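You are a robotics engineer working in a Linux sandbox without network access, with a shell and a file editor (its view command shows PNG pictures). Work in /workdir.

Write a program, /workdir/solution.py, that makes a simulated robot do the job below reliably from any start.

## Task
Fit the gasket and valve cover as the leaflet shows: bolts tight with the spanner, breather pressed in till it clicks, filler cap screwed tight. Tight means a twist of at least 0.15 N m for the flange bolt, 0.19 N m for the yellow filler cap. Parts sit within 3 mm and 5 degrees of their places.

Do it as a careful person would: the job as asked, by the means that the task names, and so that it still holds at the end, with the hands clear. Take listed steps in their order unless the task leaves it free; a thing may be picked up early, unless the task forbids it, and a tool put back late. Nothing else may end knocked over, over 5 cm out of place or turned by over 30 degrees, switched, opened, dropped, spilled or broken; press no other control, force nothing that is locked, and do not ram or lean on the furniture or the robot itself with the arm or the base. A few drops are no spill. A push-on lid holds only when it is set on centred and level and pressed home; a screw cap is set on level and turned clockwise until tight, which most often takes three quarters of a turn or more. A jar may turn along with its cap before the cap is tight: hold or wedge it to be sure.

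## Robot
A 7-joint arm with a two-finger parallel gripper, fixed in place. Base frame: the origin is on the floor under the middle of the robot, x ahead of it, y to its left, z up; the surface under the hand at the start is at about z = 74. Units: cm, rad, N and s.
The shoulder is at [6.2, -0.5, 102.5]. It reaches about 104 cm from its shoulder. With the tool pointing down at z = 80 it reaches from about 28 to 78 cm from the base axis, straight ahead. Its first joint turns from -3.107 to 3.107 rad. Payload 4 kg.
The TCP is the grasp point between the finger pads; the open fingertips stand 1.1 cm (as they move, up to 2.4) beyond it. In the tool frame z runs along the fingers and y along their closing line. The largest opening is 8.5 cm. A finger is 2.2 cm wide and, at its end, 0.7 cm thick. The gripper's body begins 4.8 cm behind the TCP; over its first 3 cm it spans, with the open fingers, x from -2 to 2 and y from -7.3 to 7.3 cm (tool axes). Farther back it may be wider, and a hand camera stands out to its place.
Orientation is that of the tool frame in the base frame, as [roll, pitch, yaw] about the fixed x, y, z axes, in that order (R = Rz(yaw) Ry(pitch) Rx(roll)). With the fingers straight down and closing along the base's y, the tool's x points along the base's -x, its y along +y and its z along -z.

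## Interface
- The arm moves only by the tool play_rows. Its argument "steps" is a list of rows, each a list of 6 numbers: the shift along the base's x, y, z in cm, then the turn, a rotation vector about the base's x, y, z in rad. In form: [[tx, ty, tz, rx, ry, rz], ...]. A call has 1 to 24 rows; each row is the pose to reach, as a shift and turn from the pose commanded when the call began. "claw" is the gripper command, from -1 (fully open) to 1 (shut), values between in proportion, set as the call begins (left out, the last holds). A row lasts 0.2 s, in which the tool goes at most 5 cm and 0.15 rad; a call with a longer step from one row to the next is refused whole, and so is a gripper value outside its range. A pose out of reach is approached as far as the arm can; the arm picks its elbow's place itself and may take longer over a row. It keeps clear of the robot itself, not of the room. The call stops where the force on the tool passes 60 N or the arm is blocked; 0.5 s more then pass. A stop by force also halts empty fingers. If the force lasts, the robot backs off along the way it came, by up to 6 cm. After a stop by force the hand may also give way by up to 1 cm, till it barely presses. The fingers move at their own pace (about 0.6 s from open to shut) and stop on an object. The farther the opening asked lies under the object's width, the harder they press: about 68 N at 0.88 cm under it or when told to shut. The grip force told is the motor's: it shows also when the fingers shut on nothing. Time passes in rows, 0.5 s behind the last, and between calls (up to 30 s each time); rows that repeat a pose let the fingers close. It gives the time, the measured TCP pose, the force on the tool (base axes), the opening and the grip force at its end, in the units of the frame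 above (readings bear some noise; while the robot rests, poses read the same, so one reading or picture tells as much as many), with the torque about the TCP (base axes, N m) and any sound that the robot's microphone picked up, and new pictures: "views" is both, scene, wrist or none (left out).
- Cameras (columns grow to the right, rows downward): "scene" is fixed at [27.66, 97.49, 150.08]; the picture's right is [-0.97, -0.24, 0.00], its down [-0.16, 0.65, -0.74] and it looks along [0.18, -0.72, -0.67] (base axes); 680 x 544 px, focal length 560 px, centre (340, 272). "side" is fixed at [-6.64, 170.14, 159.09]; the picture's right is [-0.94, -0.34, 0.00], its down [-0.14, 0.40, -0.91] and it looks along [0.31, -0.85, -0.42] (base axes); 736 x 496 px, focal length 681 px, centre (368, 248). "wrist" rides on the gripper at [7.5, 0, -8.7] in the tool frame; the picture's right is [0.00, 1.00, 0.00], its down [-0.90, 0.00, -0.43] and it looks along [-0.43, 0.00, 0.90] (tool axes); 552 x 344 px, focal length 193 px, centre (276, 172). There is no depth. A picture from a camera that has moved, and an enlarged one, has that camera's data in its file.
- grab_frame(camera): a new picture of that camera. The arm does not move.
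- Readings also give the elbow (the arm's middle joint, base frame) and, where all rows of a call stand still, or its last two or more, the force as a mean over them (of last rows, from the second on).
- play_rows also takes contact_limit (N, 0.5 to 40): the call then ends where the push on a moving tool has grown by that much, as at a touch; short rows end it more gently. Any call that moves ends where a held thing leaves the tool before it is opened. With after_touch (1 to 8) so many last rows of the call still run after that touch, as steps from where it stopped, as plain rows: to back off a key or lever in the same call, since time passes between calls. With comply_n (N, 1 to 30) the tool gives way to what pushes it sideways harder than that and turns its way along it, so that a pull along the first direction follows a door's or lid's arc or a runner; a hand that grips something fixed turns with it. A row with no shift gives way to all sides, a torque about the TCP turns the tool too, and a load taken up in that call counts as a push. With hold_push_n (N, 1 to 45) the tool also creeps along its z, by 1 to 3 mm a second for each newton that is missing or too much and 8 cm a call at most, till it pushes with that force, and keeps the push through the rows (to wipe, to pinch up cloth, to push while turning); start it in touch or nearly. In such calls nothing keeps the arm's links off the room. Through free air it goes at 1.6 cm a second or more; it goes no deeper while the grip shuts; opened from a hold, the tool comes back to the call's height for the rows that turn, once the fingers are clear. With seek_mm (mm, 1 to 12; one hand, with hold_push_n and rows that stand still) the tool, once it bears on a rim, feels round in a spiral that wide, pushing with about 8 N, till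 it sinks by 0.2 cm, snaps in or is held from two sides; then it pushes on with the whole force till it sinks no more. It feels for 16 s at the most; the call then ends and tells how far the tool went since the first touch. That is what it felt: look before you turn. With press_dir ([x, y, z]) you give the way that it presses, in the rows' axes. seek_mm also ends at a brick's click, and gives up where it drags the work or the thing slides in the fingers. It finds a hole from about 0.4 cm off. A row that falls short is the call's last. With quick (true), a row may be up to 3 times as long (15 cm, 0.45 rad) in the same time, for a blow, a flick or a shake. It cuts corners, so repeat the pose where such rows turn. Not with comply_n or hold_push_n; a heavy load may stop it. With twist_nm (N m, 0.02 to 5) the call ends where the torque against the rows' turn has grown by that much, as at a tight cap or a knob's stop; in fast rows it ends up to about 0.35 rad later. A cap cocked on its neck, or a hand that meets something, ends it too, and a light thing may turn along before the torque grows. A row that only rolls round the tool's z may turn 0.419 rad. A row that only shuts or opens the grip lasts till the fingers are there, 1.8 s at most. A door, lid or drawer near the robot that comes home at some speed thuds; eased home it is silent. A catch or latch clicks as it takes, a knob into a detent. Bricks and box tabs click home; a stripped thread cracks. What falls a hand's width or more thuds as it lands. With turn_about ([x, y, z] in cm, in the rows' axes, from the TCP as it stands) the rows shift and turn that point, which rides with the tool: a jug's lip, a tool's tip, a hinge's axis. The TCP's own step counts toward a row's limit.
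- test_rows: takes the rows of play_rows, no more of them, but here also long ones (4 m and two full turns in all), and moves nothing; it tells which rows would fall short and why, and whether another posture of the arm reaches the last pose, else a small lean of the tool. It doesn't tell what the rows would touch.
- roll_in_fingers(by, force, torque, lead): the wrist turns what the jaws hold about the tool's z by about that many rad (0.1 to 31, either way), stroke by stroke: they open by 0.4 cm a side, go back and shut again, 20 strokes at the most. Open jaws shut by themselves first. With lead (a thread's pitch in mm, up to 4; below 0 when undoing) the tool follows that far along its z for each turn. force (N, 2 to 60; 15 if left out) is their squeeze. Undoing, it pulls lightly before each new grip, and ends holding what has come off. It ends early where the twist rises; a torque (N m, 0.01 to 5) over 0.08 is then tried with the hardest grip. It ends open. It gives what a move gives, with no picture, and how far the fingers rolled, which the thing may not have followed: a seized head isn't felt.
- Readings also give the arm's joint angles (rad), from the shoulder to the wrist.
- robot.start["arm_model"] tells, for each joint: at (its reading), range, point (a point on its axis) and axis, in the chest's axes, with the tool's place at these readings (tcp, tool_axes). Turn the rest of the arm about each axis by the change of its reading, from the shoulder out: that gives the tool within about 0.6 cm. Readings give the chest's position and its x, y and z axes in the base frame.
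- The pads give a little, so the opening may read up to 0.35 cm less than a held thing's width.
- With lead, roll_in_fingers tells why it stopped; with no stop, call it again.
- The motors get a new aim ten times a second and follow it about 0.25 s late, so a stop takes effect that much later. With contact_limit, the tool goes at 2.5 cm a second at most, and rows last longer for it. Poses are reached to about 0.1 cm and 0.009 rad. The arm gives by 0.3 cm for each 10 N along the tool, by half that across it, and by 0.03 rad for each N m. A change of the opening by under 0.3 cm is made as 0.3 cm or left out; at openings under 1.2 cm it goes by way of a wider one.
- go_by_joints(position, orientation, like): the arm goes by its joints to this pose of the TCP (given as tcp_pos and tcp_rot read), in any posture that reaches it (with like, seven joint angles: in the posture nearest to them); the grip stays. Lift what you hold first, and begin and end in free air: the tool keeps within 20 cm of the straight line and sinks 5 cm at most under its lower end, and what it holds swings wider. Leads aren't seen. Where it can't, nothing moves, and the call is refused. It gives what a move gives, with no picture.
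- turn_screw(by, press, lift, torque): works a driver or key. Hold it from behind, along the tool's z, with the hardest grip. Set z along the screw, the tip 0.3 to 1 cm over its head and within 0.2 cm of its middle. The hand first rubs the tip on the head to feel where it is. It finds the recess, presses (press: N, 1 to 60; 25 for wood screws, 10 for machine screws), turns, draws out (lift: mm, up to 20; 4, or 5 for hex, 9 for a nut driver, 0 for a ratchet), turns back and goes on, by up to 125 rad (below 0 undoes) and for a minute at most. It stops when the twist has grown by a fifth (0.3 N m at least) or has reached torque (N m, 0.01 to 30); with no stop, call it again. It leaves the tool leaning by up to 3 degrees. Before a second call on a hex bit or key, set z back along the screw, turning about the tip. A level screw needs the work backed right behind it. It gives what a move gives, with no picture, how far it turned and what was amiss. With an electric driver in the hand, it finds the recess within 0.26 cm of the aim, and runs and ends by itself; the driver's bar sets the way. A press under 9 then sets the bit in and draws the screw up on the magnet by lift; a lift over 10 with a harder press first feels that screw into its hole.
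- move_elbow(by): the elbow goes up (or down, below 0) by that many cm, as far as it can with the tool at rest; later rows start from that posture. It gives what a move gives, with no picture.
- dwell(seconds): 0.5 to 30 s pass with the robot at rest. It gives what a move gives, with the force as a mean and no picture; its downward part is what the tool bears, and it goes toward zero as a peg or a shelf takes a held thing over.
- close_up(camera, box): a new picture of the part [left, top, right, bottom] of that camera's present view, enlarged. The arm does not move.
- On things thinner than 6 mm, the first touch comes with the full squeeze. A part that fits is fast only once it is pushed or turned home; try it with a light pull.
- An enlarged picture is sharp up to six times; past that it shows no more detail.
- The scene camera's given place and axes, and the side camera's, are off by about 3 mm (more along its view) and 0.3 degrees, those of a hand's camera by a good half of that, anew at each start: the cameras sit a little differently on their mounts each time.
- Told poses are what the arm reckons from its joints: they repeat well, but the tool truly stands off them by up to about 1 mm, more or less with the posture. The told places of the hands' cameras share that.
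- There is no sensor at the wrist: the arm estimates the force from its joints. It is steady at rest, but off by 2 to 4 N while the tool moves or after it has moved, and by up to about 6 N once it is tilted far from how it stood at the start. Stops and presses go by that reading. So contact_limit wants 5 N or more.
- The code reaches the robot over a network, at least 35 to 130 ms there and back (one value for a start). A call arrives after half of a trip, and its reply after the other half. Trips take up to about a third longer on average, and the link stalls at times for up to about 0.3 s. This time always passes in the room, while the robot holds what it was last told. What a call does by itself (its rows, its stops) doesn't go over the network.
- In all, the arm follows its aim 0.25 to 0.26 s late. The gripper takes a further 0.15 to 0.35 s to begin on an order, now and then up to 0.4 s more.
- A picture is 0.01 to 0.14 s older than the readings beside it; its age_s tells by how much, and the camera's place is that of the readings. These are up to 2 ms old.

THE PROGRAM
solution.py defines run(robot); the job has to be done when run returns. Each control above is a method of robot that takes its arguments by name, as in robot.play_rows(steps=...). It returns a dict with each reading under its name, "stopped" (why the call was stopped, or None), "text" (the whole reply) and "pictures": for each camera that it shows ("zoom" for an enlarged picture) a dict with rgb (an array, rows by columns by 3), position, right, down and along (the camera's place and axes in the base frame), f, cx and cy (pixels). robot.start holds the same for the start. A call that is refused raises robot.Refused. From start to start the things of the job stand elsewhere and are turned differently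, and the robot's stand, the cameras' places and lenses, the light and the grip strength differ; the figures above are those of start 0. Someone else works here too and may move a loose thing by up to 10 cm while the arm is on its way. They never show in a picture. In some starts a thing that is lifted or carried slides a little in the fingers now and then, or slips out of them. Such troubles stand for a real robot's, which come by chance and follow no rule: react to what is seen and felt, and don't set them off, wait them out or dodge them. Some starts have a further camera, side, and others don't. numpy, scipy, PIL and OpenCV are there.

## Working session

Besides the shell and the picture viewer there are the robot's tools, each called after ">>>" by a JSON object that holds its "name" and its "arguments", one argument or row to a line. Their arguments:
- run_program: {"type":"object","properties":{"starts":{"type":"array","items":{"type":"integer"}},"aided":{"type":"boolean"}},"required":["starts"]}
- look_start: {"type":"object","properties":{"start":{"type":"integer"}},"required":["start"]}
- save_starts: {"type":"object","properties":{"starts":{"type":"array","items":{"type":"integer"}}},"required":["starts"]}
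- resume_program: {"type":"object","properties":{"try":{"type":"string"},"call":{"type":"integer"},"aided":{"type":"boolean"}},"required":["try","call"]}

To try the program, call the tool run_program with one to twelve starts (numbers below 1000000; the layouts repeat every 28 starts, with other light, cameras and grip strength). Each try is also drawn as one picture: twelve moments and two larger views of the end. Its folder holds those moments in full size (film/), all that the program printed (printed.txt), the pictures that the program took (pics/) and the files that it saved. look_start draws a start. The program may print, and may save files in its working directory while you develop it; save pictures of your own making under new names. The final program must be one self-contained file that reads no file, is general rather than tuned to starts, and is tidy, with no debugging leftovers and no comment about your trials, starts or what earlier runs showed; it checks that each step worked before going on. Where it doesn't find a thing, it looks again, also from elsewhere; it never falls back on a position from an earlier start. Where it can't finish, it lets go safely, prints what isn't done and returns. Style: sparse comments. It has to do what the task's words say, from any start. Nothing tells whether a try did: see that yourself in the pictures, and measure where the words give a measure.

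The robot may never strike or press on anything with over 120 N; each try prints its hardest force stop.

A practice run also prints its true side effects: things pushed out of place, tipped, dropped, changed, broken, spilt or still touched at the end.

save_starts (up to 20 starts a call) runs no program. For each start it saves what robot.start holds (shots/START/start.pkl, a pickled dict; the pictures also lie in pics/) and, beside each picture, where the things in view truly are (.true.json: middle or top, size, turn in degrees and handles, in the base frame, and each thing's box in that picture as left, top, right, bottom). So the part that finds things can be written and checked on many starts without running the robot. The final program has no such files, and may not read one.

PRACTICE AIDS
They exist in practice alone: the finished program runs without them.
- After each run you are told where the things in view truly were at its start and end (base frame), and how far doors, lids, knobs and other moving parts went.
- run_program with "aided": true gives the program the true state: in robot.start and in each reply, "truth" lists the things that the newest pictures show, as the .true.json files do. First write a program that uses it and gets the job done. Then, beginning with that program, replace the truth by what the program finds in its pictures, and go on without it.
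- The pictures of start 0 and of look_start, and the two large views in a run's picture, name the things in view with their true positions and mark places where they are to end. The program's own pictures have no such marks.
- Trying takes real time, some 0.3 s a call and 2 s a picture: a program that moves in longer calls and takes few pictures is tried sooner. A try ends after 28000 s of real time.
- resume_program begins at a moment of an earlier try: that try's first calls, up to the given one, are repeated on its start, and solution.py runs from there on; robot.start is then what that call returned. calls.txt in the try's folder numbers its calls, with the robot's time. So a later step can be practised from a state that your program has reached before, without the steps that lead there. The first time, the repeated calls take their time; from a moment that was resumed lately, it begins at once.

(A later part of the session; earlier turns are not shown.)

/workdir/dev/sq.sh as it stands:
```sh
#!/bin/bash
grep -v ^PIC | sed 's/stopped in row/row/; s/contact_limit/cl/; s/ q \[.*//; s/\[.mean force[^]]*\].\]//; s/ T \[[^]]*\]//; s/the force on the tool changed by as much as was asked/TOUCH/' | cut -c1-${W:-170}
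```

>>> {"name": "run_program", "arguments": {
  "starts": [84,85,86,87,89,90,91,92,94,95],
  "aided": true
}}

```text
start 84: the program ran to its end; ended at 566 s after 263 calls; force stops 0; side effects: none; picture: runs/036_start84/film.png
truly, at the start (base frame, cm): cork gasket middle [61.0, -15.5, 75.5], turned -90.0 degrees; small valve cover middle [69.2, 46.9, 76.7], turned -96.0 degrees; flange bolt middle [38.5, 38.8, 74.5], turned 159.0 degrees; flange bolt middle [53.8, 51.8, 74.5], turned -82.0 degrees; flange bolt middle [37.3, 21.7, 74.5], turned -129.0 degrees; flange bolt middle [52.2, 36.6, 74.5], turned 111.0 degrees; breather valve middle [43.6, 3.3, 75.0], turned -87.0 degrees; yellow filler cap middle [51.6, 61.7, 75.7], turned 63.0 degrees; combination spanner middle [44.5, -12.0, 75.8], turned -90.0 degrees
truly, at the end (base frame, cm): cork gasket middle [62.2, 12.8, 82.9], turned -91.0 degrees; small valve cover middle [69.2, 46.9, 76.7], turned -96.0 degrees; flange bolt middle [38.5, 38.8, 74.5], turned 159.0 degrees; flange bolt middle [53.8, 51.8, 74.5], turned -82.0 degrees; flange bolt middle [37.3, 21.7, 74.5], turned -129.0 degrees; flange bolt middle [52.2, 36.6, 74.5], turned 111.0 degrees; breather valve middle [43.6, 3.3, 75.0], turned -87.0 degrees; yellow filler cap middle [51.6, 61.7, 75.7], turned 63.0 degrees; combination spanner middle [44.5, -12.0, 75.8], turned -90.0 degrees
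{'gas': 1} ['drill gasket'] 3 gasket was not gripped x7

start 85: the program ran to its end; ended at 642 s after 349 calls; force stops 0; side effects: none; picture: runs/036_start85/film.png
truly, at the start (base frame, cm): cork gasket middle [61.0, -10.5, 75.5], turned -90.0 degrees; small valve cover middle [58.2, 62.7, 76.7], turned 112.0 degrees; flange bolt middle [40.2, 59.4, 74.5], turned -169.0 degrees; flange bolt middle [48.3, 22.1, 74.5], turned -128.0 degrees; flange bolt middle [39.6, 4.6, 74.5], turned -102.0 degrees; flange bolt middle [51.8, 29.9, 74.9], turned -179.0 degrees; breather valve middle [45.5, 35.6, 74.9], turned -65.0 degrees; yellow filler cap middle [56.5, 41.7, 75.7], turned -95.0 degrees
truly, at the end (base frame, cm): cork gasket middle [62.0, 19.9, 82.0], turned -90.0 degrees; small valve cover middle [62.0, 20.1, 84.8], turned -90.0 degrees; flange bolt middle [40.2, 59.4, 74.5], turned -169.0 degrees; flange bolt middle [48.3, 22.1, 74.5], turned -128.0 degrees; flange bolt middle [39.6, 4.6, 74.5], turned -102.0 degrees; flange bolt middle [41.6, 32.9, 74.5], turned -78.0 degrees; breather valve middle [44.4, 35.8, 75.0], turned -158.0 degrees; yellow filler cap middle [58.5, 44.7, 75.7], turned 134.0 degrees; combination spanner middle [44.5, -7.0, 75.8], turned -90.0 degrees
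{'gas': 3, 'cov': 3} []

start 86: the program ran to its end; ended at 939 s after 505 calls; force stops 0; side effects: none; picture: runs/036_start86/film.png
truly, at the start (base frame, cm): cork gasket middle [66.0, -25.5, 75.5], turned -90.0 degrees; small valve cover middle [71.0, 34.9, 76.7], turned 72.0 degrees; flange bolt middle [47.6, 30.6, 74.5], turned 86.0 degrees; flange bolt middle [43.7, -7.1, 74.5], turned -90.0 degrees; flange bolt middle [54.9, 0.4, 74.5], turned -138.0 degrees; flange bolt middle [53.1, 18.1, 74.5], turned -165.0 degrees; breather valve middle [44.5, 22.6, 74.9], turned -76.0 degrees; yellow filler cap middle [49.7, 50.1, 75.7], turned 68.0 degrees
truly, at the end (base frame, cm): cork gasket middle [66.9, 5.0, 82.0], turned -90.0 degrees; small valve cover middle [67.0, 4.9, 84.8], turned -90.0 degrees; flange bolt middle [47.6, 30.6, 74.5], turned 86.0 degrees; flange bolt middle [43.7, -7.1, 74.5], turned -90.0 degrees; flange bolt middle [54.9, 0.4, 74.5], turned -138.0 degrees; flange bolt middle [53.1, 18.1, 74.5], turned -165.0 degrees; breather valve middle [44.5, 22.6, 74.9], turned -76.0 degrees; yellow filler cap middle [49.7, 50.1, 75.7], turned 68.0 degrees; combination spanner middle [49.5, -22.0, 75.8], turned -90.0 degrees
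{'gas': 3, 'cov': 4} []

start 87: the program ran to its end; ended at 1015 s after 503 calls; force stops 0; side effects: none; picture: runs/036_start87/film.png
truly, at the start (base frame, cm): cork gasket middle [66.0, -5.5, 75.5], turned -90.0 degrees; small valve cover middle [68.7, 53.0, 76.7], turned 71.0 degrees; flange bolt middle [51.3, 12.5, 74.5], turned -114.0 degrees; flange bolt middle [53.7, 58.8, 74.5], turned -152.0 degrees; flange bolt middle [55.9, 26.4, 74.5], turned -175.0 degrees; flange bolt middle [52.7, 37.8, 74.5], turned 167.0 degrees; breather valve middle [54.1, 47.1, 74.9], turned -180.0 degrees; yellow filler cap middle [43.8, 39.5, 75.7], turned -80.0 degrees
truly, at the end (base frame, cm): cork gasket middle [67.1, 25.0, 82.0], turned -90.0 degrees; small valve cover middle [67.1, 25.0, 84.8], turned -90.0 degrees; flange bolt middle [51.3, 12.5, 74.5], turned -114.0 degrees; flange bolt middle [53.7, 58.8, 74.5], turned -152.0 degrees; flange bolt middle [55.9, 26.4, 74.5], turned -175.0 degrees; flange bolt middle [52.7, 37.8, 74.5], turned 167.0 degrees; breather valve middle [54.1, 47.1, 74.9], turned -180.0 degrees; yellow filler cap middle [43.8, 39.5, 75.7], turned -80.0 degrees; combination spanner middle [49.3, -2.1, 75.8], turned -89.0 degrees
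{'gas': 3, 'cov': 4} []

start 89: the program ran to its end; ended at 506 s after 263 calls; force stops 0; side effects: none; picture: runs/036_start89/film.png
truly, at the start (base frame, cm): cork gasket middle [66.0, -10.5, 75.5], turned -90.0 degrees; small valve cover middle [68.0, 52.3, 76.7], turned -104.0 degrees; flange bolt middle [42.3, 19.9, 74.3], turned -175.0 degrees; flange bolt middle [44.5, 38.3, 74.5], turned 157.0 degrees; flange bolt middle [43.6, 8.6, 74.5], turned 43.0 degrees; flange bolt middle [46.0, 30.4, 74.5], turned 178.0 degrees; breather valve middle [46.8, 35.8, 74.9], turned -130.0 degrees; yellow filler cap middle [46.9, 56.8, 75.7], turned -176.0 degrees
truly, at the end (base frame, cm): cork gasket middle [67.0, 20.0, 82.0], turned -90.0 degrees; small valve cover middle [67.0, 19.9, 84.8], turned -90.0 degrees; flange bolt middle [42.3, 19.9, 74.3], turned -175.0 degrees; flange bolt middle [44.5, 38.3, 74.5], turned 157.0 degrees; flange bolt middle [43.6, 8.6, 74.5], turned 43.0 degrees; flange bolt middle [46.0, 30.4, 74.5], turned 178.0 degrees; breather valve middle [46.8, 35.8, 74.9], turned -130.0 degrees; yellow filler cap middle [46.9, 56.8, 75.7], turned -176.0 degrees; combination spanner middle [49.5, -7.0, 75.8], turned -90.0 degrees; leaflet middle [89.0, 13.8, 87.3], turned -102.0 degrees
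{'gas': 3} [] 3 gasket was not gripped x2

start 90: the program ran to its end; ended at 636 s after 337 calls; force stops 0; side effects: none; picture: runs/036_start90/film.png
truly, at the start (base frame, cm): cork gasket middle [51.0, -0.5, 75.5], turned -90.0 degrees; small valve cover middle [52.8, 66.0, 76.7], turned 89.0 degrees; flange bolt middle [58.5, 45.3, 74.9], turned 62.0 degrees; flange bolt middle [44.9, 47.8, 74.5], turned 93.0 degrees; flange bolt middle [50.4, 14.7, 74.5], turned -68.0 degrees; flange bolt middle [29.4, 18.1, 74.5], turned -96.0 degrees; breather valve middle [30.7, 62.8, 74.9], turned 104.0 degrees; yellow filler cap middle [39.7, 31.7, 75.7], turned 64.0 degrees; combination spanner middle [34.5, 3.0, 75.8], turned -90.0 degrees
truly, at the end (base frame, cm): cork gasket middle [52.0, 30.0, 82.0], turned -90.0 degrees; small valve cover middle [52.0, 30.0, 84.8], turned -90.0 degrees; flange bolt middle [58.5, 45.3, 74.9], turned 63.0 degrees; flange bolt middle [44.7, 48.7, 74.5], turned 99.0 degrees; flange bolt middle [29.4, 18.1, 74.5], turned -96.0 degrees; breather valve middle [30.7, 62.8, 74.9], turned 104.0 degrees; yellow filler cap middle [39.7, 31.7, 75.7], turned 64.0 degrees; combination spanner middle [34.5, 3.0, 75.8], turned -90.0 degrees
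{'gas': 3} []

start 91: the program ran to its end; ended at 1037 s after 501 calls; force stops 0; side effects: none; picture: runs/036_start91/film.png
truly, at the start (base frame, cm): cork gasket middle [66.0, -15.5, 75.5], turned -90.0 degrees; small valve cover middle [68.2, 36.8, 76.7], turned -179.0 degrees; flange bolt middle [44.0, 39.5, 74.5], turned 162.0 degrees; flange bolt middle [44.0, 4.0, 74.5], turned -161.0 degrees; flange bolt middle [52.7, 1.0, 74.5], turned 130.0 degrees; flange bolt middle [56.2, 18.4, 74.5], turned 49.0 degrees; breather valve middle [49.5, 52.2, 74.9], turned -73.0 degrees; yellow filler cap middle [65.4, 51.1, 75.7], turned 41.0 degrees; combination spanner middle [49.5, -12.0, 75.8], turned -90.0 degrees
truly, at the end (base frame, cm): cork gasket middle [67.0, 14.9, 81.9], turned -90.0 degrees; small valve cover middle [67.0, 15.0, 84.8], turned -90.0 degrees; flange bolt middle [44.0, 39.5, 74.5], turned 162.0 degrees; flange bolt middle [44.0, 4.0, 74.5], turned -161.0 degrees; flange bolt middle [52.7, 1.0, 74.5], turned 130.0 degrees; flange bolt middle [56.2, 18.4, 74.5], turned 49.0 degrees; breather valve middle [49.5, 52.2, 74.9], turned -73.0 degrees; yellow filler cap middle [65.4, 51.1, 75.7], turned 41.0 degrees; combination spanner middle [49.5, -12.0, 75.8], turned -90.0 degrees
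{'gas': 3, 'cov': 4} []

start 92: the program ran to its end; ended at 868 s after 419 calls; force stops 0; side effects: none; picture: runs/036_start92/film.png
truly, at the start (base frame, cm): cork gasket middle [61.0, -20.5, 75.5], turned -90.0 degrees; small valve cover middle [66.9, 46.0, 76.7], turned -103.0 degrees; flange bolt middle [45.0, -3.9, 74.5], turned -117.0 degrees; flange bolt middle [58.7, -5.6, 74.5], turned 132.0 degrees; flange bolt middle [51.5, -1.0, 74.5], turned 143.0 degrees; flange bolt middle [48.7, 6.8, 74.5], turned 111.0 degrees; breather valve middle [47.3, 16.7, 74.9], turned 90.0 degrees; yellow filler cap middle [48.3, 23.9, 75.7], turned -4.0 degrees
truly, at the end (base frame, cm): cork gasket middle [61.9, 9.9, 82.0], turned -90.0 degrees; small valve cover middle [80.7, 23.9, 76.7], turned -126.0 degrees; flange bolt middle [45.0, -3.9, 74.5], turned -117.0 degrees; flange bolt middle [58.7, -5.6, 74.5], turned 132.0 degrees; flange bolt middle [51.5, -1.0, 74.5], turned 143.0 degrees; flange bolt middle [48.7, 6.8, 74.5], turned 111.0 degrees; breather valve middle [47.3, 16.7, 74.9], turned 90.0 degrees; yellow filler cap middle [48.3, 23.9, 75.7], turned -4.0 degrees; combination spanner middle [44.5, -17.0, 75.8], turned -90.0 degrees
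{'gas': 3, 'cov': 2} ['drill cover'] 8 cover was not gripped x1; 8 cover is no longer where it was x6

start 94: the program ran to its end; ended at 826 s after 483 calls; force stops 0; side effects: none; picture: runs/036_start94/film.png
truly, at the start (base frame, cm): cork gasket middle [66.0, -15.5, 75.5], turned -90.0 degrees; small valve cover middle [69.7, 50.2, 76.7], turned 105.0 degrees; flange bolt middle [69.4, 32.4, 74.5], turned 151.0 degrees; flange bolt middle [54.1, 18.4, 74.5], turned 93.0 degrees; flange bolt middle [54.4, 5.0, 74.5], turned -172.0 degrees; flange bolt middle [54.3, 32.4, 74.5], turned 78.0 degrees; breather valve middle [55.1, 24.9, 74.9], turned 123.0 degrees; yellow filler cap middle [52.3, 49.0, 75.7], turned 26.0 degrees
truly, at the end (base frame, cm): cork gasket middle [67.0, 15.0, 82.0], turned -90.0 degrees; small valve cover middle [66.9, 15.0, 84.8], turned -90.0 degrees; flange bolt middle [69.3, 32.3, 74.5], turned -145.0 degrees; flange bolt middle [54.1, 18.4, 74.5], turned 93.0 degrees; flange bolt middle [54.4, 5.0, 74.5], turned -172.0 degrees; flange bolt middle [58.2, 30.8, 74.5], turned -70.0 degrees; breather valve middle [53.6, 21.5, 75.0], turned -131.0 degrees; yellow filler cap middle [52.3, 49.0, 75.7], turned 26.0 degrees; combination spanner middle [49.5, -12.0, 75.8], turned -90.0 degrees
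{'gas': 3, 'cov': 4} [] 2 gasket was not gripped x2; 7 cover cannot be brought to its place x1

start 95: the program ran to its end; ended at 562 s after 257 calls; force stops 0; side effects: none; picture: runs/036_start95/film.png
truly, at the start (base frame, cm): cork gasket middle [56.0, -15.5, 75.5], turned -90.0 degrees; small valve cover middle [58.2, 48.8, 76.7], turned 75.0 degrees; flange bolt middle [47.0, 16.0, 74.9], turned -163.0 degrees; flange bolt middle [35.5, 36.7, 74.5], turned 160.0 degrees; flange bolt middle [43.5, 28.8, 74.5], turned 118.0 degrees; flange bolt middle [33.2, 29.6, 74.5], turned -86.0 degrees; breather valve middle [38.2, 25.7, 74.9], turned 114.0 degrees; yellow filler cap middle [38.6, 48.4, 75.7], turned -91.0 degrees
truly, at the end (base frame, cm): cork gasket middle [56.9, 14.9, 82.0], turned -90.0 degrees; small valve cover middle [57.0, 15.0, 84.8], turned -90.0 degrees; flange bolt middle [47.0, 16.0, 74.9], turned -164.0 degrees; flange bolt middle [35.5, 36.7, 74.5], turned 160.0 degrees; flange bolt middle [43.5, 28.8, 74.5], turned 118.0 degrees; flange bolt middle [33.2, 29.6, 74.5], turned -86.0 degrees; breather valve middle [38.2, 25.7, 74.9], turned 114.0 degrees; yellow filler cap middle [38.6, 48.4, 75.7], turned -91.0 degrees; combination spanner middle [39.5, -12.0, 75.8], turned -90.0 degrees
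{'gas': 3} [] 2 arm was stopped on its way: out of reach x2
```

```bash
cd /workdir && for s in 84; do grep -B12 "TROUBLE.*not gripped" runs/036_start$s/log.txt | grep -E "^# (rest|grasp|hover|rake|[0-9])" | dev/sq.sh | cut -c1-130 | head -30; grep -A6 "# rake" runs/036_start$s/log.txt | grep "^#" | dev/sq.sh; grep "measure gasket 2" runs/036_start$s/log.txt | tail -9 | cut -c17- | tr '\n' ' '; done; echo; for s in 89 94; do grep -B12 "TROUBLE.*not gripped" runs/036_start$s/log.txt | grep -E "^# (grasp|[0-9])" | dev/sq.sh | cut -c1-130; done; echo 92; awk '/INJECT/{buf=""} {buf=buf"\n"$0} END{print buf}' runs/036_start92/log.txt | grep -E "^# (measure|rest|grasp|hover|aside|[0-9])" | dev/sq.sh | cut -c1-130 | head -20; echo 95; grep -B3 "TROUBLE.*out of reach" runs/036_start95/log.txt | cut -c1-330
```

```text
# grasp gasket 31 2.0 2.25 <[-4.72, -4.3, 2.46] [127.3, 127.3, 0.0]>
# hover <[-0.05, -0.06, 0.01] [-0.0, -0.0, -0.0]> 0.82
# 140 292.7 play {} [57.39, 8.48, 85.12] [3.131, -0.096, 1.561] F [-1.0, -0.5, 10.8] o 2.32 0.7  
# grasp gasket 28 2.0 2.25 <[-4.72, 4.3, 2.46] [127.3, -127.3, 0.0]>
# hover <[-0.01, -0.0, 0.0] [-0.0, -0.0, -0.0]> 0.88
# 155 318.9 play {'claw': 0.76} [57.43, 17.06, 85.67] [-3.138, 0.087, -1.585] F [1.0, -0.2, 2.4] o 1.01 0.1  
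# rest 2.25 True gas(-1,-1,10;5)
# grasp gasket 10 1.0 3.0 <[4.72, 0.0, 2.29] [127.3, -127.3, 0.0]>
# hover <[-0.0, -0.02, 0.0] [-0.0, -0.0, -0.0]> 0.77
# 169 344.9 play {'cl': 10} [66.89, 12.65, 86.23] [-3.135, 0.089, -1.588] F [0.3, -0.6, 4.2] o 3.0 0.4 row 3: TOUCH 
# rest 2.28 True gas(-2,-1,10;5)
# grasp gasket 10 1.0 3.0 <[4.72, 0.0, 2.29] [127.3, -127.3, 0.0]>
# hover <[-0.03, -0.05, 0.01] [-0.0, -0.0, -0.0]> 0.76
# 199 426.7 play {'cl': 10} [66.95, 12.59, 86.22] [-3.14, 0.091, -1.581] F [-0.2, -1.0, 4.1] o 3.0 0.9 row 3: TOUCH 
# rest 2.25 True gas(-1,-2,10;5)
# grasp gasket 11 1.0 3.0 <[4.72, 0.0, 2.29] [127.3, 127.3, 0.0]>
# hover <[-0.07, 0.06, -0.0] [0.0, 0.0, 0.0]> 0.81
# 213 450.5 play {'cl': 10} [66.89, 12.74, 86.22] [3.138, -0.091, 1.553] F [0.6, -1.1, 2.9] o 3.0 0.2 row 3: TOUCH 
# grasp gasket 31 2.0 2.25 <[-4.72, -4.3, 2.46] [127.3, 127.3, 0.0]>
# hover <[-0.02, -0.04, 0.0] [-0.0, -0.0, -0.0]> 0.83
# 229 476.4 play {} [57.46, 8.46, 85.28] [3.119, -0.084, 1.553] F [0.3, -0.1, 14.1] o 2.32 0.5  
# rest 2.26 True gas(-2,0,10;5)
# grasp gasket 10 1.0 3.0 <[4.72, 0.0, 2.29] [127.3, -127.3, 0.0]>
# hover <[-0.03, -0.01, 0.0] [-0.0, -0.0, -0.0]> 0.78
# 259 556.9 play {'cl': 10} [66.92, 12.56, 86.23] [-3.14, 0.093, -1.585] F [0.3, 0.1, 1.2] o 3.0 0.5 row 3: TOUCH 
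# rake gasket [-0.0, -5.0, 0.0] [0.0, 0.0, -1.0]
# 182 378.8 play {'cl': 6} [58.03, 13.93, 85.43] [3.14, -0.002, 0.235] F [1.0, -0.8, 3.4] o 0.0 58.5 row 10: TOUCH 
# rake gasket [-0.0, -5.0, 0.0] [0.0, 0.0, -1.0]
# 242 508.4 play {'cl': 6} [58.0, 13.86, 85.44] [-3.141, -0.004, 0.234] F [0.9, -0.3, 2.7] o 0.0 58.3 row 10: TOUCH 
 2 0.29 0.0 gas(1,-21,11;5)  2 0.9 0.0 gas(0,0,-1;5)  2 0.9 0.0 gas(0,0,-1;5)  2 0.93 0.0 gas(0,0,-1;5)  2 0.41 0.0 gas(0,47,3;5)  2 0.92 0.0 gas(0,-1,-1;5)  2 0.93 0.0 gas(0,-1,-1;5)  2 0.92 0.0 gas(0,-1,-1;5)  2 0.4 0.0 gas(0,47,4;5) 
# grasp gasket 10 1.0 3.0 <[4.72, 0.0, 2.29] [127.3, -127.3, 0.0]>
# 113 269.6 play {} [72.58, 17.63, 85.51] [3.093, 0.085, -1.546] F [-1.4, 1.5, 10.3] o 3.04 1.8  
# grasp gasket 11 1.0 3.0 <[4.72, 0.0, 2.29] [127.3, 127.3, 0.0]>
# 130 298.1 play {} [72.59, 17.73, 85.53] [-3.091, -0.085, 1.594] F [-0.5, 0.3, 11.2] o 2.99 0.8  
# grasp gasket 10 1.0 3.0 <[4.72, 0.0, 2.29] [127.3, -127.3, 0.0]>
# 73 169.5 play {'claw': 0.76} [72.59, 9.93, 84.83] [3.074, 0.079, -1.459] F [1.3, -1.5, 8.8] o 1.01 0.1  
# grasp gasket 11 1.0 3.0 <[4.72, 0.0, 2.29] [127.3, 127.3, 0.0]>
# 89 196.5 play {'cl': 10} [72.36, 9.94, 85.88] [-3.079, -0.078, 1.67] F [0.3, -0.8, 1.6] o 3.0 0.6 row 2: TOUCH 
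92
# measure cover 1 0.86 0.0 cov(0,1,0;180)
# measure cover 2 0.82 0.0 cov(0,1,0;180)
# rest 26.36 True cov(0,0,0;180)
# aside cover 24 True [18.69, 13.89, 5.4]
# grasp cover 79 6.3 4.2 <[7.3, 5.5, 1.1] [68.9, -0.0, -166.3]>
# hover <[-0.07, 0.04, 0.0] [0.0, 0.0, 0.1]> 0.51
# 327 696.4 play {'cl': 10} [77.68, 32.54, 80.58] [-3.142, -0.792, -0.594] F [0.4, 0.3, -0.4] o 4.21 0.1 row 2: TOUCH 
# measure cover 1 0.85 0.0 cov(0,1,0;180)
# measure cover 2 0.81 0.0 cov(0,1,0;180)
# rest 26.39 True cov(-2,4,0;180)
# aside cover 24 True [18.75, 13.84, 5.42]
# grasp cover 92 6.3 4.2 <[7.3, 5.5, 1.1] [-0.0, -45.0, 0.0]>
# hover <[0.14, 0.2, -0.0] [-0.0, -0.0, -0.8]> 0.18
# measure cover 1 0.85 0.0 cov(0,1,0;180)
# measure cover 2 0.81 0.0 cov(0,1,0;180)
# rest 26.4 True cov(-2,4,0;180)
# aside cover 24 True [18.77, 13.85, 5.41]
# grasp cover 92 6.3 4.2 <[7.3, 5.5, 1.1] [-0.0, -45.0, 0.0]>
# hover <[0.14, 0.17, -0.0] [-0.0, -0.0, -0.8]> 0.16
# measure cover 1 0.85 0.0 cov(0,1,0;180)
95
66 164.6 play {'contact_limit': 25} [38.54, -8.3, 104.87] [-2.88, -0.562, -0.126] F [-0.7, 0.9, 1.4] T [0.12, 0.09, -0.28] o 1.2 0.0   swing/go q [-0.764, -0.168, -0.019, 2.192, -0.693, 0.929, 1.07]
67 165.6 play {'contact_limit': 25} [38.47, -8.23, 104.89] [-2.88, -0.56, -0.126] F [-0.7, 1.1, 1.3] T [0.02, -0.07, -0.28] o 1.2 0.0  ["out of reach, approached as far as the arm can: row 2 (row 2: the arm would meet the robot's body; short by 0.5 cm and 0.017 rad)"] swing/go q [-0.764, -0.169, -0.019, 2.194, -0.693, 0.929, 1.0
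PRINT drill gasket: the arm was stopped on its way: out of reach
# TROUBLE drill gasket the arm was stopped on its way: out of reach
--
75 189.8 play {'contact_limit': 25} [38.54, -8.29, 104.84] [-2.876, -0.558, -0.126] F [-0.8, 1.4, 3.4] T [-0.02, 0.28, -0.39] o 1.2 0.1   swing/go q [-0.745, -0.166, -0.003, 2.192, -0.691, 0.929, 1.065]
76 190.8 play {'contact_limit': 25} [38.55, -8.3, 104.83] [-2.876, -0.558, -0.126] F [-0.9, 1.5, 3.3] T [-0.01, 0.24, -0.38] o 1.2 0.0  ["out of reach, approached as far as the arm can: row 2 (row 2: the arm would meet the robot's body; short by 0.5 cm and 0.017 rad)"] swing/go q [-0.745, -0.164, -0.003, 2.19, -0.689, 0.929, 1.0
PRINT drill gasket: the arm was stopped on its way: out of reach
# TROUBLE drill gasket the arm was stopped on its way: out of reach
```

```bash
cd /workdir; wc src/*.py; cat src/h_hand.py
```

```text
   114    412   3504 src/a_base.py
   348   2042  15659 src/b_arm.py
   200   1236   9846 src/c_fit.py
   203   1446  11893 src/c_match.py
   209   1284   8915 src/d_parts.py
   130    901   6745 src/e_see.py
   221   1553  12426 src/f_bench.py
   188   1560  10732 src/g_holds.py
   385   2147  19368 src/h_hand.py
   494   2693  24373 src/i_job.py
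   114    829   7303 src/z_dev.py
  2606  16103 130764 total


# ---------------------------------------------------------------- taking and setting down

LIFTING_REACH = 82


def cloud(points, spacing, radius, margin=0.0):
    """Spheres that fill the box round points, widened by margin."""
    low, high = points.min(0) - margin * (X + Y), points.max(0) + margin * (X + Y)
    return balls(*[np.linspace(a, b, int(np.ceil((b - a) / spacing)) + 1) for a, b in zip(low, high)], radius)


def opened(width, room=1.4):
    return width, min(width + room, FULLY_OPEN)


def towards(goals, room=1.4, rise=HOVER):
    """What it costs a hold to bring its part to one of the goals and to open there by room."""
    def onward(hold, obstacles):
        way = easiest(goals, hold.held, obstacles, opened(hold.width, room), rise=rise)
        return way and way[0]

    return onward


def remembered(onward):
    memo = {}

    def cost(hold, obstacles):
        key = tuple(np.round(hold.held(np.eye(3)).ravel(), 1))
        if key not in memo:
            memo[key] = onward(hold, obstacles)
        return memo[key]

    return cost


def laid(part, places, held, width):
    """The places, tipped as far as the hand's lean demands and raised till part and fingers are clear."""
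    result = []
    for place in places:
        floor, fingers = place(part.shape.points)[:, 2].min(), (place * held.inv()).R[:, 2]
        excess = np.arccos(np.clip(-fingers[2], -1, 1)) - 0.87
        if excess > (1.5 if part.size < 10 else 1.1 if part is gasket else 0.4 * part.round):
            continue
        place = place.turned(unit(np.cross(Z, fingers)) * excess) if excess > 0 else place
        tips = carried(place * held.inv(), np.vstack([hand_spheres(round(w, 1)) for w in opened(width)]))
        rise = max(floor - place(part.shape.points)[:, 2].min(), TABLE + 0.06 - (tips[:, 2] - tips[:, 3]).min())
        result.append(place.shifted(rise * Z))
    return result


def stretch(point):
    return np.linalg.norm((point - SHOULDER)[:2])


def slides(part, thing, shift, obstacles, margin=0.0):
    """Whether a part can slide along the bench by shift without running into anything."""
    gaps = [obstacles.gaps(carried(thing.shifted(t * shift), part.specks), first=1).min() for t in np.linspace(0, 1, 16)]
    return min(gaps) > min(gaps[0], margin) - 0.15


class Hand:
    def __init__(self, arm, bench):
        self.arm, self.bench = arm, bench
        self.part = self.width = self.held = self.gripped = self.planned = self.likeness = self.origin = None
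        self.blocked = []

    @property
    def thing(self):
        return self.arm.pose * self.held

    def holds(self, part, thing):
        """The part's holds, but for those that have just failed."""
        marks = 5 * np.eye(3)
        return [hold for hold in HOLDS[part]
                if all(np.abs(thing(hold.tool(marks)) - tool(marks)).max() > 0.7 for tool in self.blocked)]

    def locate(self, part, guess=None):
        """Where a loose part lies. It is shifted first if it lies so that it cannot be made out or gripped."""
        bench = self.bench
        try:
            thing = bench.locate(part, guess)
        except Askew:
            thing = bench.loose[stick][0]
            bench.lost[part] = (self.move_aside(stick, thing) or self.free(stick, thing)).p
            raise
        return thing if len(self.blocked) < 3 else bench.locate(part, self.free(part, thing))

    def take(self, part, onward):
        """Picks up a part in a hold that onward accepts, first moving it to a better place if need be."""
        bench, onward = self.bench, remembered(onward)

        def direct(thing, obstacles, count=None):
            holds = (h for h in self.holds(part, thing) if h.direct and not (count and onward(h, obstacles) is None))
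            return choose_hold(islice(holds, count), thing, obstacles, onward)

        def effort(thing):
            obstacles = bench.obstacles(thing)
            choice = direct(thing, obstacles)
            return choice[0] if choice else 51 - within_grasp(HOLDS[part], thing, obstacles)

        thing = None if part in bench.lost else min(bench.loose[part], key=effort, default=None)
        for _ in range(5):
            thing = self.locate(part, thing)
            choice = direct(thing, bench.obstacles(thing))
            if choice:
                return self.grasp(part, thing, *choice[1:])
            suits = partial(direct, count=12)
            if upturned(part, thing):
                suits = partial(within_grasp, [h for h in HOLDS[part] if not h.direct and h.tool.R[2, 2] < -0.65])
            thing = self.move_aside(part, thing, suits) or self.free(part, thing)
        raise Trouble("the %s cannot be taken as it is needed" % part.name)

    def free_places(self, part, thing, obstacles):
        """Places to lay a part that now lies as thing, nearest first. An upturned cover is righted by way of its edge."""
        top, middle = self.bench.top, part.shape.middle
        rests = [Pose(R=rot(Y * s * np.pi / 2)) for s in (-1, 1)] if upturned(part, thing) else part.rests[:1]
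        rests = [rest.shifted(-rest(middle) * (X + Y)) for rest in rests]
        if part in HOMES:
            for home in HOMES[part]:
                yield from part.twins(top * home * rests[0].shifted(-TABLE * Z))
            return
        rests = [rest.shifted(Z * (TABLE - rest(part.shape.points)[:, 2].min())) for rest in rests]
        footprint = cloud(rests[0](part.shape.points) * (X + Y) + Z * (TABLE + 0.4), 1.0, 0.3, 1.2 if part.large else 3.5)
        spots = [top([x, y, -TABLE]) for x in range(-16, 9, 3) for y in range(-50, 51, 3)]
        spots.sort(key=lambda p: np.linalg.norm((p - thing.p)[:2]) + 2 * abs(stretch(p) - 54))
        for p in spots:
            if obstacles.gaps(np.r_[p + Z * (TABLE + 7.1), 7.0][None]) > 0:
                for yaw in np.arange(12) * np.pi / 6:
                    if obstacles.gaps(carried(flat(p, yaw), footprint)).min() > 0:
                        yield from (flat(p, yaw) * rest for rest in rests)

    def move_aside(self, part, thing, suits=lambda *_: True):
        """Lays a part down in a free place that suits; returns where, or None if it cannot be reached."""
        obstacles = self.bench.obstacles(thing)
        places = list(islice((p for p in self.free_places(part, thing, obstacles) if suits(p, obstacles)), 24))
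        onward = remembered(lambda hold, _: towards(laid(part, places, hold.held, hold.width))(hold, obstacles))
        choose = partial(choose_hold, self.holds(part, thing), thing, obstacles, onward)
        choice = choose() or choose(clearance=-0.12)
        say('aside', part.name, len(places), bool(choice), (self.bench.top.inv() * thing).p)  # DEV
        if not choice:
            return None
        self.grasp(part, thing, *choice[1:])
        return self.put_down(places)

    def free(self, part, thing):
        """Draws a part that cannot be gripped into the open, or moves a neighbour away; returns where it then lies."""
        bench, spheres = self.bench, carried(thing, part.specks)
        dev_mark(DEV['job'], 'stuck')  # DEV
        near = [(other, pose) for other in PARTS for pose in bench.loose[other]
                if pose is not thing and Boxes(other.boxes(pose)).gaps(spheres).min() < 3]
        drags = list(self.drags(part, thing))
        enough = (drag for drag in sorted(drags, key=lambda drag: round(abs(np.linalg.norm(drag[0]) - 7)))
                  if within_grasp(HOLDS[part], thing.shifted(drag[0]), bench.obstacles(thing)))
        for drag in islice(enough, 1):
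            return self.drag(part, thing, *drag)
        if any(self.move_aside(other, bench.locate(other, pose)) for other, pose in near):
            return thing
        if not drags:
            raise Trouble("the %s cannot be reached" % part.name)
        return self.drag(part, thing, *drags[0])

    def drags(self, part, thing):
        """The ways to draw a part towards open bench, best first, as (shift, tool pose, posture above it)."""
        obstacles, middle = self.bench.obstacles(thing), thing(part.shape.middle)
        outwards = unit(next(self.free_places(part, thing, obstacles)).p - middle)

        def merit(shift):
            room = obstacles.gaps(carried(thing.shifted(shift), part.specks), first=1)
            return np.minimum(room, 6).mean() + 0.3 * shift @ outwards - max(stretch(middle + shift) - 64, 0)

        def clear(shift):
            edge = [self.bench.top.inv()(p)[0] for p in (middle, middle + shift)]
            return edge[1] > min(edge[0], -21) and slides(part, thing, shift, obstacles)

        spots = thing(part.skin[part.normals @ thing.R[2] > 0.8])
        spots = spots[np.linalg.norm(spots - middle, axis=1).argsort()][::len(spots) // 4 + 1]
        starts = [pose for pose in touches(spots) if ease(pose, obstacles, (0,), clearance=-0.3)]
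        starts = starts[:15] + starts[15::len(starts) // 25 + 1]
        shifts = (d * heading(k * np.pi / 12) for d in (2.5, 5, 10, 15) if d < part.size + 2 for k in range(24))
        for shift in sorted(filter(clear, shifts), key=merit, reverse=True):
            for pose in (start.shifted(-0.5 * unit(shift) * part.round) for start in starts):
                if all(ease(pose.shifted(t * shift), obstacles, (0,), clearance=-0.5) for t in (1, 0.67, 0.33, 0)):
                    yield shift, pose, ease(pose, obstacles, (0,), clearance=-0.5)[1]
                    break

    def drag(self, part, thing, shift, pose, q):
        """Slides a part along under the shut fingertips; returns where to."""
        arm, loose = self.arm, self.bench.loose[part]
        say('rake', part.name, shift, pose.R[:, 2])  # DEV
        arm.grip(0)
        self.bench.go(pose.shifted(HOVER * way_out(pose)), q)
        arm.line(pose.shifted(0.7 * Z), contact_limit=10)
        arm.shift(-1.7 * Z, step=0.15, contact_limit=6)
        last()  # DEV
        arm.shift(shift, step=0.22, hold_push_n=8, press_dir=[0, 0, -1], contact_limit=25)
        last()  # DEV
        arm.shift(HOVER * way_out(pose), contact_limit=25)
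        arm.grip(3)
        loose.remove(thing)
        loose.append(thing.shifted(shift))
        self.blocked = []
        return loose[-1]

    def confirm(self, part, thing):
        """A last look at a part from just above it; returns its pose as seen from there."""
        fit = Fit(self.bench.pictures(part, thing), part.shape.moved(Pose(R=thing.R)), Pose(thing.p), FLAT_FREEDOM, 0.4)
        now = fit.pose * Pose(R=thing.R)
        say('hover', thing.inv() * now, fit.quality)  # DEV
        if fit.quality < 0.3 or part.apart(now, thing) > (0.8 if part.large else 0.45):
            raise Trouble("the %s is no longer where it was" % part.name)
        return Pose(now.p, thing.R) if part.round and abs(thing.R[2, 0]) > 0.8 else now

    def grasp(self, part, thing, hold, q):
        arm, bench, up = self.arm, self.bench, HOVER * way_out(thing * hold.tool)
        arm.grip(hold.gape)
        bench.go((thing * hold.tool).shifted(up), q)
        say('grasp', part.name, HOLDS[part].index(hold), hold.cost, hold.gape, hold.tool)  # DEV
        now = thing if part is stick else self.confirm(part, thing)
        goal = now * hold.tool
        arm.settle(goal, contact_limit=10)
        self.blocked.append(goal)
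        if np.linalg.norm(arm.pose.p - goal.p) < 0.25:
            spare = arm.pose(Z * fingertip(hold.width))[2] - TABLE
            if part in (gasket, spanner) and spare < 0.25:
                arm.shift(-(spare + 0.05) * Z)
            arm.grip(hold.width - 0.35 if part is gasket else 0)
        if abs(arm.opening - hold.width) > (0.5 if part is stick else 0.3):
            last()  # DEV
            arm.grip(hold.gape)
            arm.shift(up)
            raise Trouble("the %s was not gripped" % part.name)
        bench.loose[part].remove(thing)
        self.part, self.width, self.origin, self.blocked, arm.dropped = part, arm.opening, now, [], False
        self.held = self.gripped = hold.held.shifted(arm.pose.inv()(goal.p) * (X + Z))
        self.planned = hold.held
        self.likeness = None if part.large or part is stick else Likeness(self.picture(), part.shape.placed(self.thing))
        if part is cover and stretch(goal.p) > LIFTING_REACH:
            goal = self.draw_in()
        caught = arm.lift(goal.shifted(up), step=0.8, contact_limit=25)
        self.check()
        if caught:
            arm.line(goal, contact_limit=25)
            self.release(hold.gape, up)
            self.blocked.append(goal)
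            raise Trouble("the %s does not come free" % part.name)

    def draw_in(self):
        """Slides the gripped part nearer, to where the shoulder can lift it; returns the tool's pose there."""
        arm, obstacles = self.arm, self.bench.obstacles()
        shifts = [d * heading(bearing(SHOULDER - arm.aim.p) + a) for d in range(2, 15, 2) for a in np.arange(-5, 6) * 0.2]
        for shift in sorted(shifts, key=lambda s: max(stretch(arm.aim.p + s), LIFTING_REACH - 3) + 0.1 * np.linalg.norm(s)):
            way = between(arm.aim, arm.aim.shifted(shift), 4)
            if (slides(self.part, self.thing, shift, obstacles, 1.0) and follow(arm.q, way) is not None
                    and all(ease(pose, obstacles, (self.width,)) for pose in way)):
                say('draw in', shift)  # DEV
                arm.shift(shift + 0.1 * Z, step=0.5, contact_limit=20)
                last()  # DEV
                break
        return arm.aim

    def check(self):
        arm, part = self.arm, self.part
        if arm.dropped or arm.opening < 0.15:
            self.part, self.bench.lost[part] = None, self.thing(part.shape.middle)
            raise Trouble("the %s slipped out of the fingers" % part.name)
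        if abs(arm.opening - self.width) > 0.35:
            self.width = arm.opening
            raise Trouble("the %s has shifted in the fingers" % part.name)

    def picture(self):
        return self.arm.snap((self.arm.pose * self.gripped)(self.part.shape.points), margin=1.2)

    def follow(self, held):
        """Takes note of where the part now sits in the hand; plans are made anew only after a real slide."""
        say('follow', self.held.inv() * held, dev_err(self.part, self.arm.pose * held, self.arm.pose))  # DEV
        self.held = held * Pose(R=rot(X * rotvec(held.R.T @ self.held.R) * self.part.round))
        change = self.planned * self.held.inv()
        if np.linalg.norm(change.p) > 0.4 or np.linalg.norm(rotvec(change.R)) > 0.06:
            self.planned = held

    def sight(self, views, pitches=(0,)):
        """Fits the held part, which can slide and pitch between the pads; returns whether it was seen well."""
        pads = Pose(Z * (fingertip(self.arm.opening) - 0.5))
        shape, freedom, reach, needed = self.part.shape, (0.6, 0.04, 0.4, 0.02, 0.2, 0.02), 0.6, 0.4
        if self.part is spanner:
            shape, freedom, reach, needed = Shape(JAWS, any_edge), (0.4, 0.03, 0.04, 0.01, 0.1, 0.01), 0.3, 0.7
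            pads.R = self.held.R
        if self.part is bolt:
            pads, freedom, reach, needed = Pose(self.held.p, self.arm.mount.R), (0.03, 0.1, 0, 0.1, 0.1, 0.1), 0.4, 0.5
        fit = max((Fit(views, shape.moved(pads.inv() * self.held), self.arm.pose * pads * Pose(R=rot(Y * pitch)),
                       freedom, reach) for pitch in pitches), key=lambda f: f.quality)
        say('sight', fit.quality)  # DEV
        if fit.quality > needed:
            self.follow(self.arm.pose.inv() * fit.pose * pads.inv() * self.held)
        return fit.quality > needed

    def watch(self):
        """Follows any slide of the part in the fingers; returns whether its place there is known."""
        self.check()
        if self.part.large:
            return (self.sight(self.bench.pictures(self.part, self.thing))
                    or self.sight([self.arm.snap(self.thing.p, margin=999)], np.arange(-15, 16) * 0.06))
        if self.likeness and not (self.part is spanner and self.sight([self.arm.snap(self.thing.p, margin=2.2)])):
            view = self.picture()
            self.follow(self.likeness.slide(view) * self.gripped)
            if self.part is bolt:
                self.sight([view])
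        return True

    def carry(self, goals, room=1.4, rise=HOVER):
        """Brings the part over the goal that is easiest to reach, and returns that goal."""
        for _ in range(4):
            planned = self.planned
            goal = self.hover(goals, room, rise)
            if not self.watch():
                break
            if self.planned is planned:
                return goal
        raise Trouble("the %s has turned in the fingers" % self.part.name)

    def hover(self, goals, room=1.4, rise=HOVER):
        way = easiest(goals, self.planned, self.bench.obstacles(), opened(self.width, room), rise=rise, clearance=-0.05)
        if not way:
            raise Trouble("the %s cannot be brought to its place" % self.part.name)
        _, goal, q = way
        tool, load = goal * self.planned.inv(), carried(self.held, cloud(self.part.shape.points, 3.0, 0.1))
        try:
            self.bench.go(tool.shifted(rise * way_out(tool)), q, load)
        finally:
            self.check()
        return goal

    def steer(self, goal, point=ORIGIN):
        """Brings the part to goal, most exactly at its point."""
        stop = self.arm.settle(goal * self.held.inv(), self.held(point), contact_limit=10)
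        self.check()
        return stop

    def lower(self, goal, force, beyond=0.4):
        """Lowers the part until it bears on something; returns how far above goal that is."""
        for _ in range(2):
            before = self.thing.p[2] - goal.p[2]
            self.arm.shift(-(before + beyond) * Z, step=0.15, contact_limit=force)
            self.check()
            left = self.thing.p[2] - goal.p[2]
            if left < 0.3:
                break
        return left

    def release(self, width, away=HOVER * Z):
        """Lets go and draws back; returns where the part was left."""
        part, thing, self.part = self.part, self.part.plain(self.thing), None
        self.bench.loose[part].append(thing)
        self.arm.grip(min(width, FULLY_OPEN))
        self.arm.shift(away, step=0.8, contact_limit=25)
        return thing

    def put_down(self, places):
        for _ in range(3):
            planned = self.planned
            goal = self.hover(laid(self.part, places, planned, self.width))
            self.watch()
            if self.planned is planned:
                break
        self.steer(goal.shifted(0.7 * Z))
        self.lower(goal, 8, beyond=0.15)
        return self.release(self.width + 1.4)

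    def let_go(self):
        """Gets clear after a mishap, laying down whatever is still held."""
        arm = self.arm
        if self.part is None and arm.reply["finger_force"] > 5:
            arm.grip(min(arm.opening + 1.2, FULLY_OPEN))
        arm.shift(3 * Z, contact_limit=25)
        for _ in range(2):
            if self.part:
                with suppress(Trouble):
                    self.watch()
                    self.put_down(list(islice(self.free_places(self.part, self.origin, self.bench.obstacles()), 60)))
        if self.part:
            arm.shift((TABLE - self.thing.p[2]) * Z, step=0.4, contact_limit=25 if self.part is cover else 8)
            self.release(self.width + 1.4)
```

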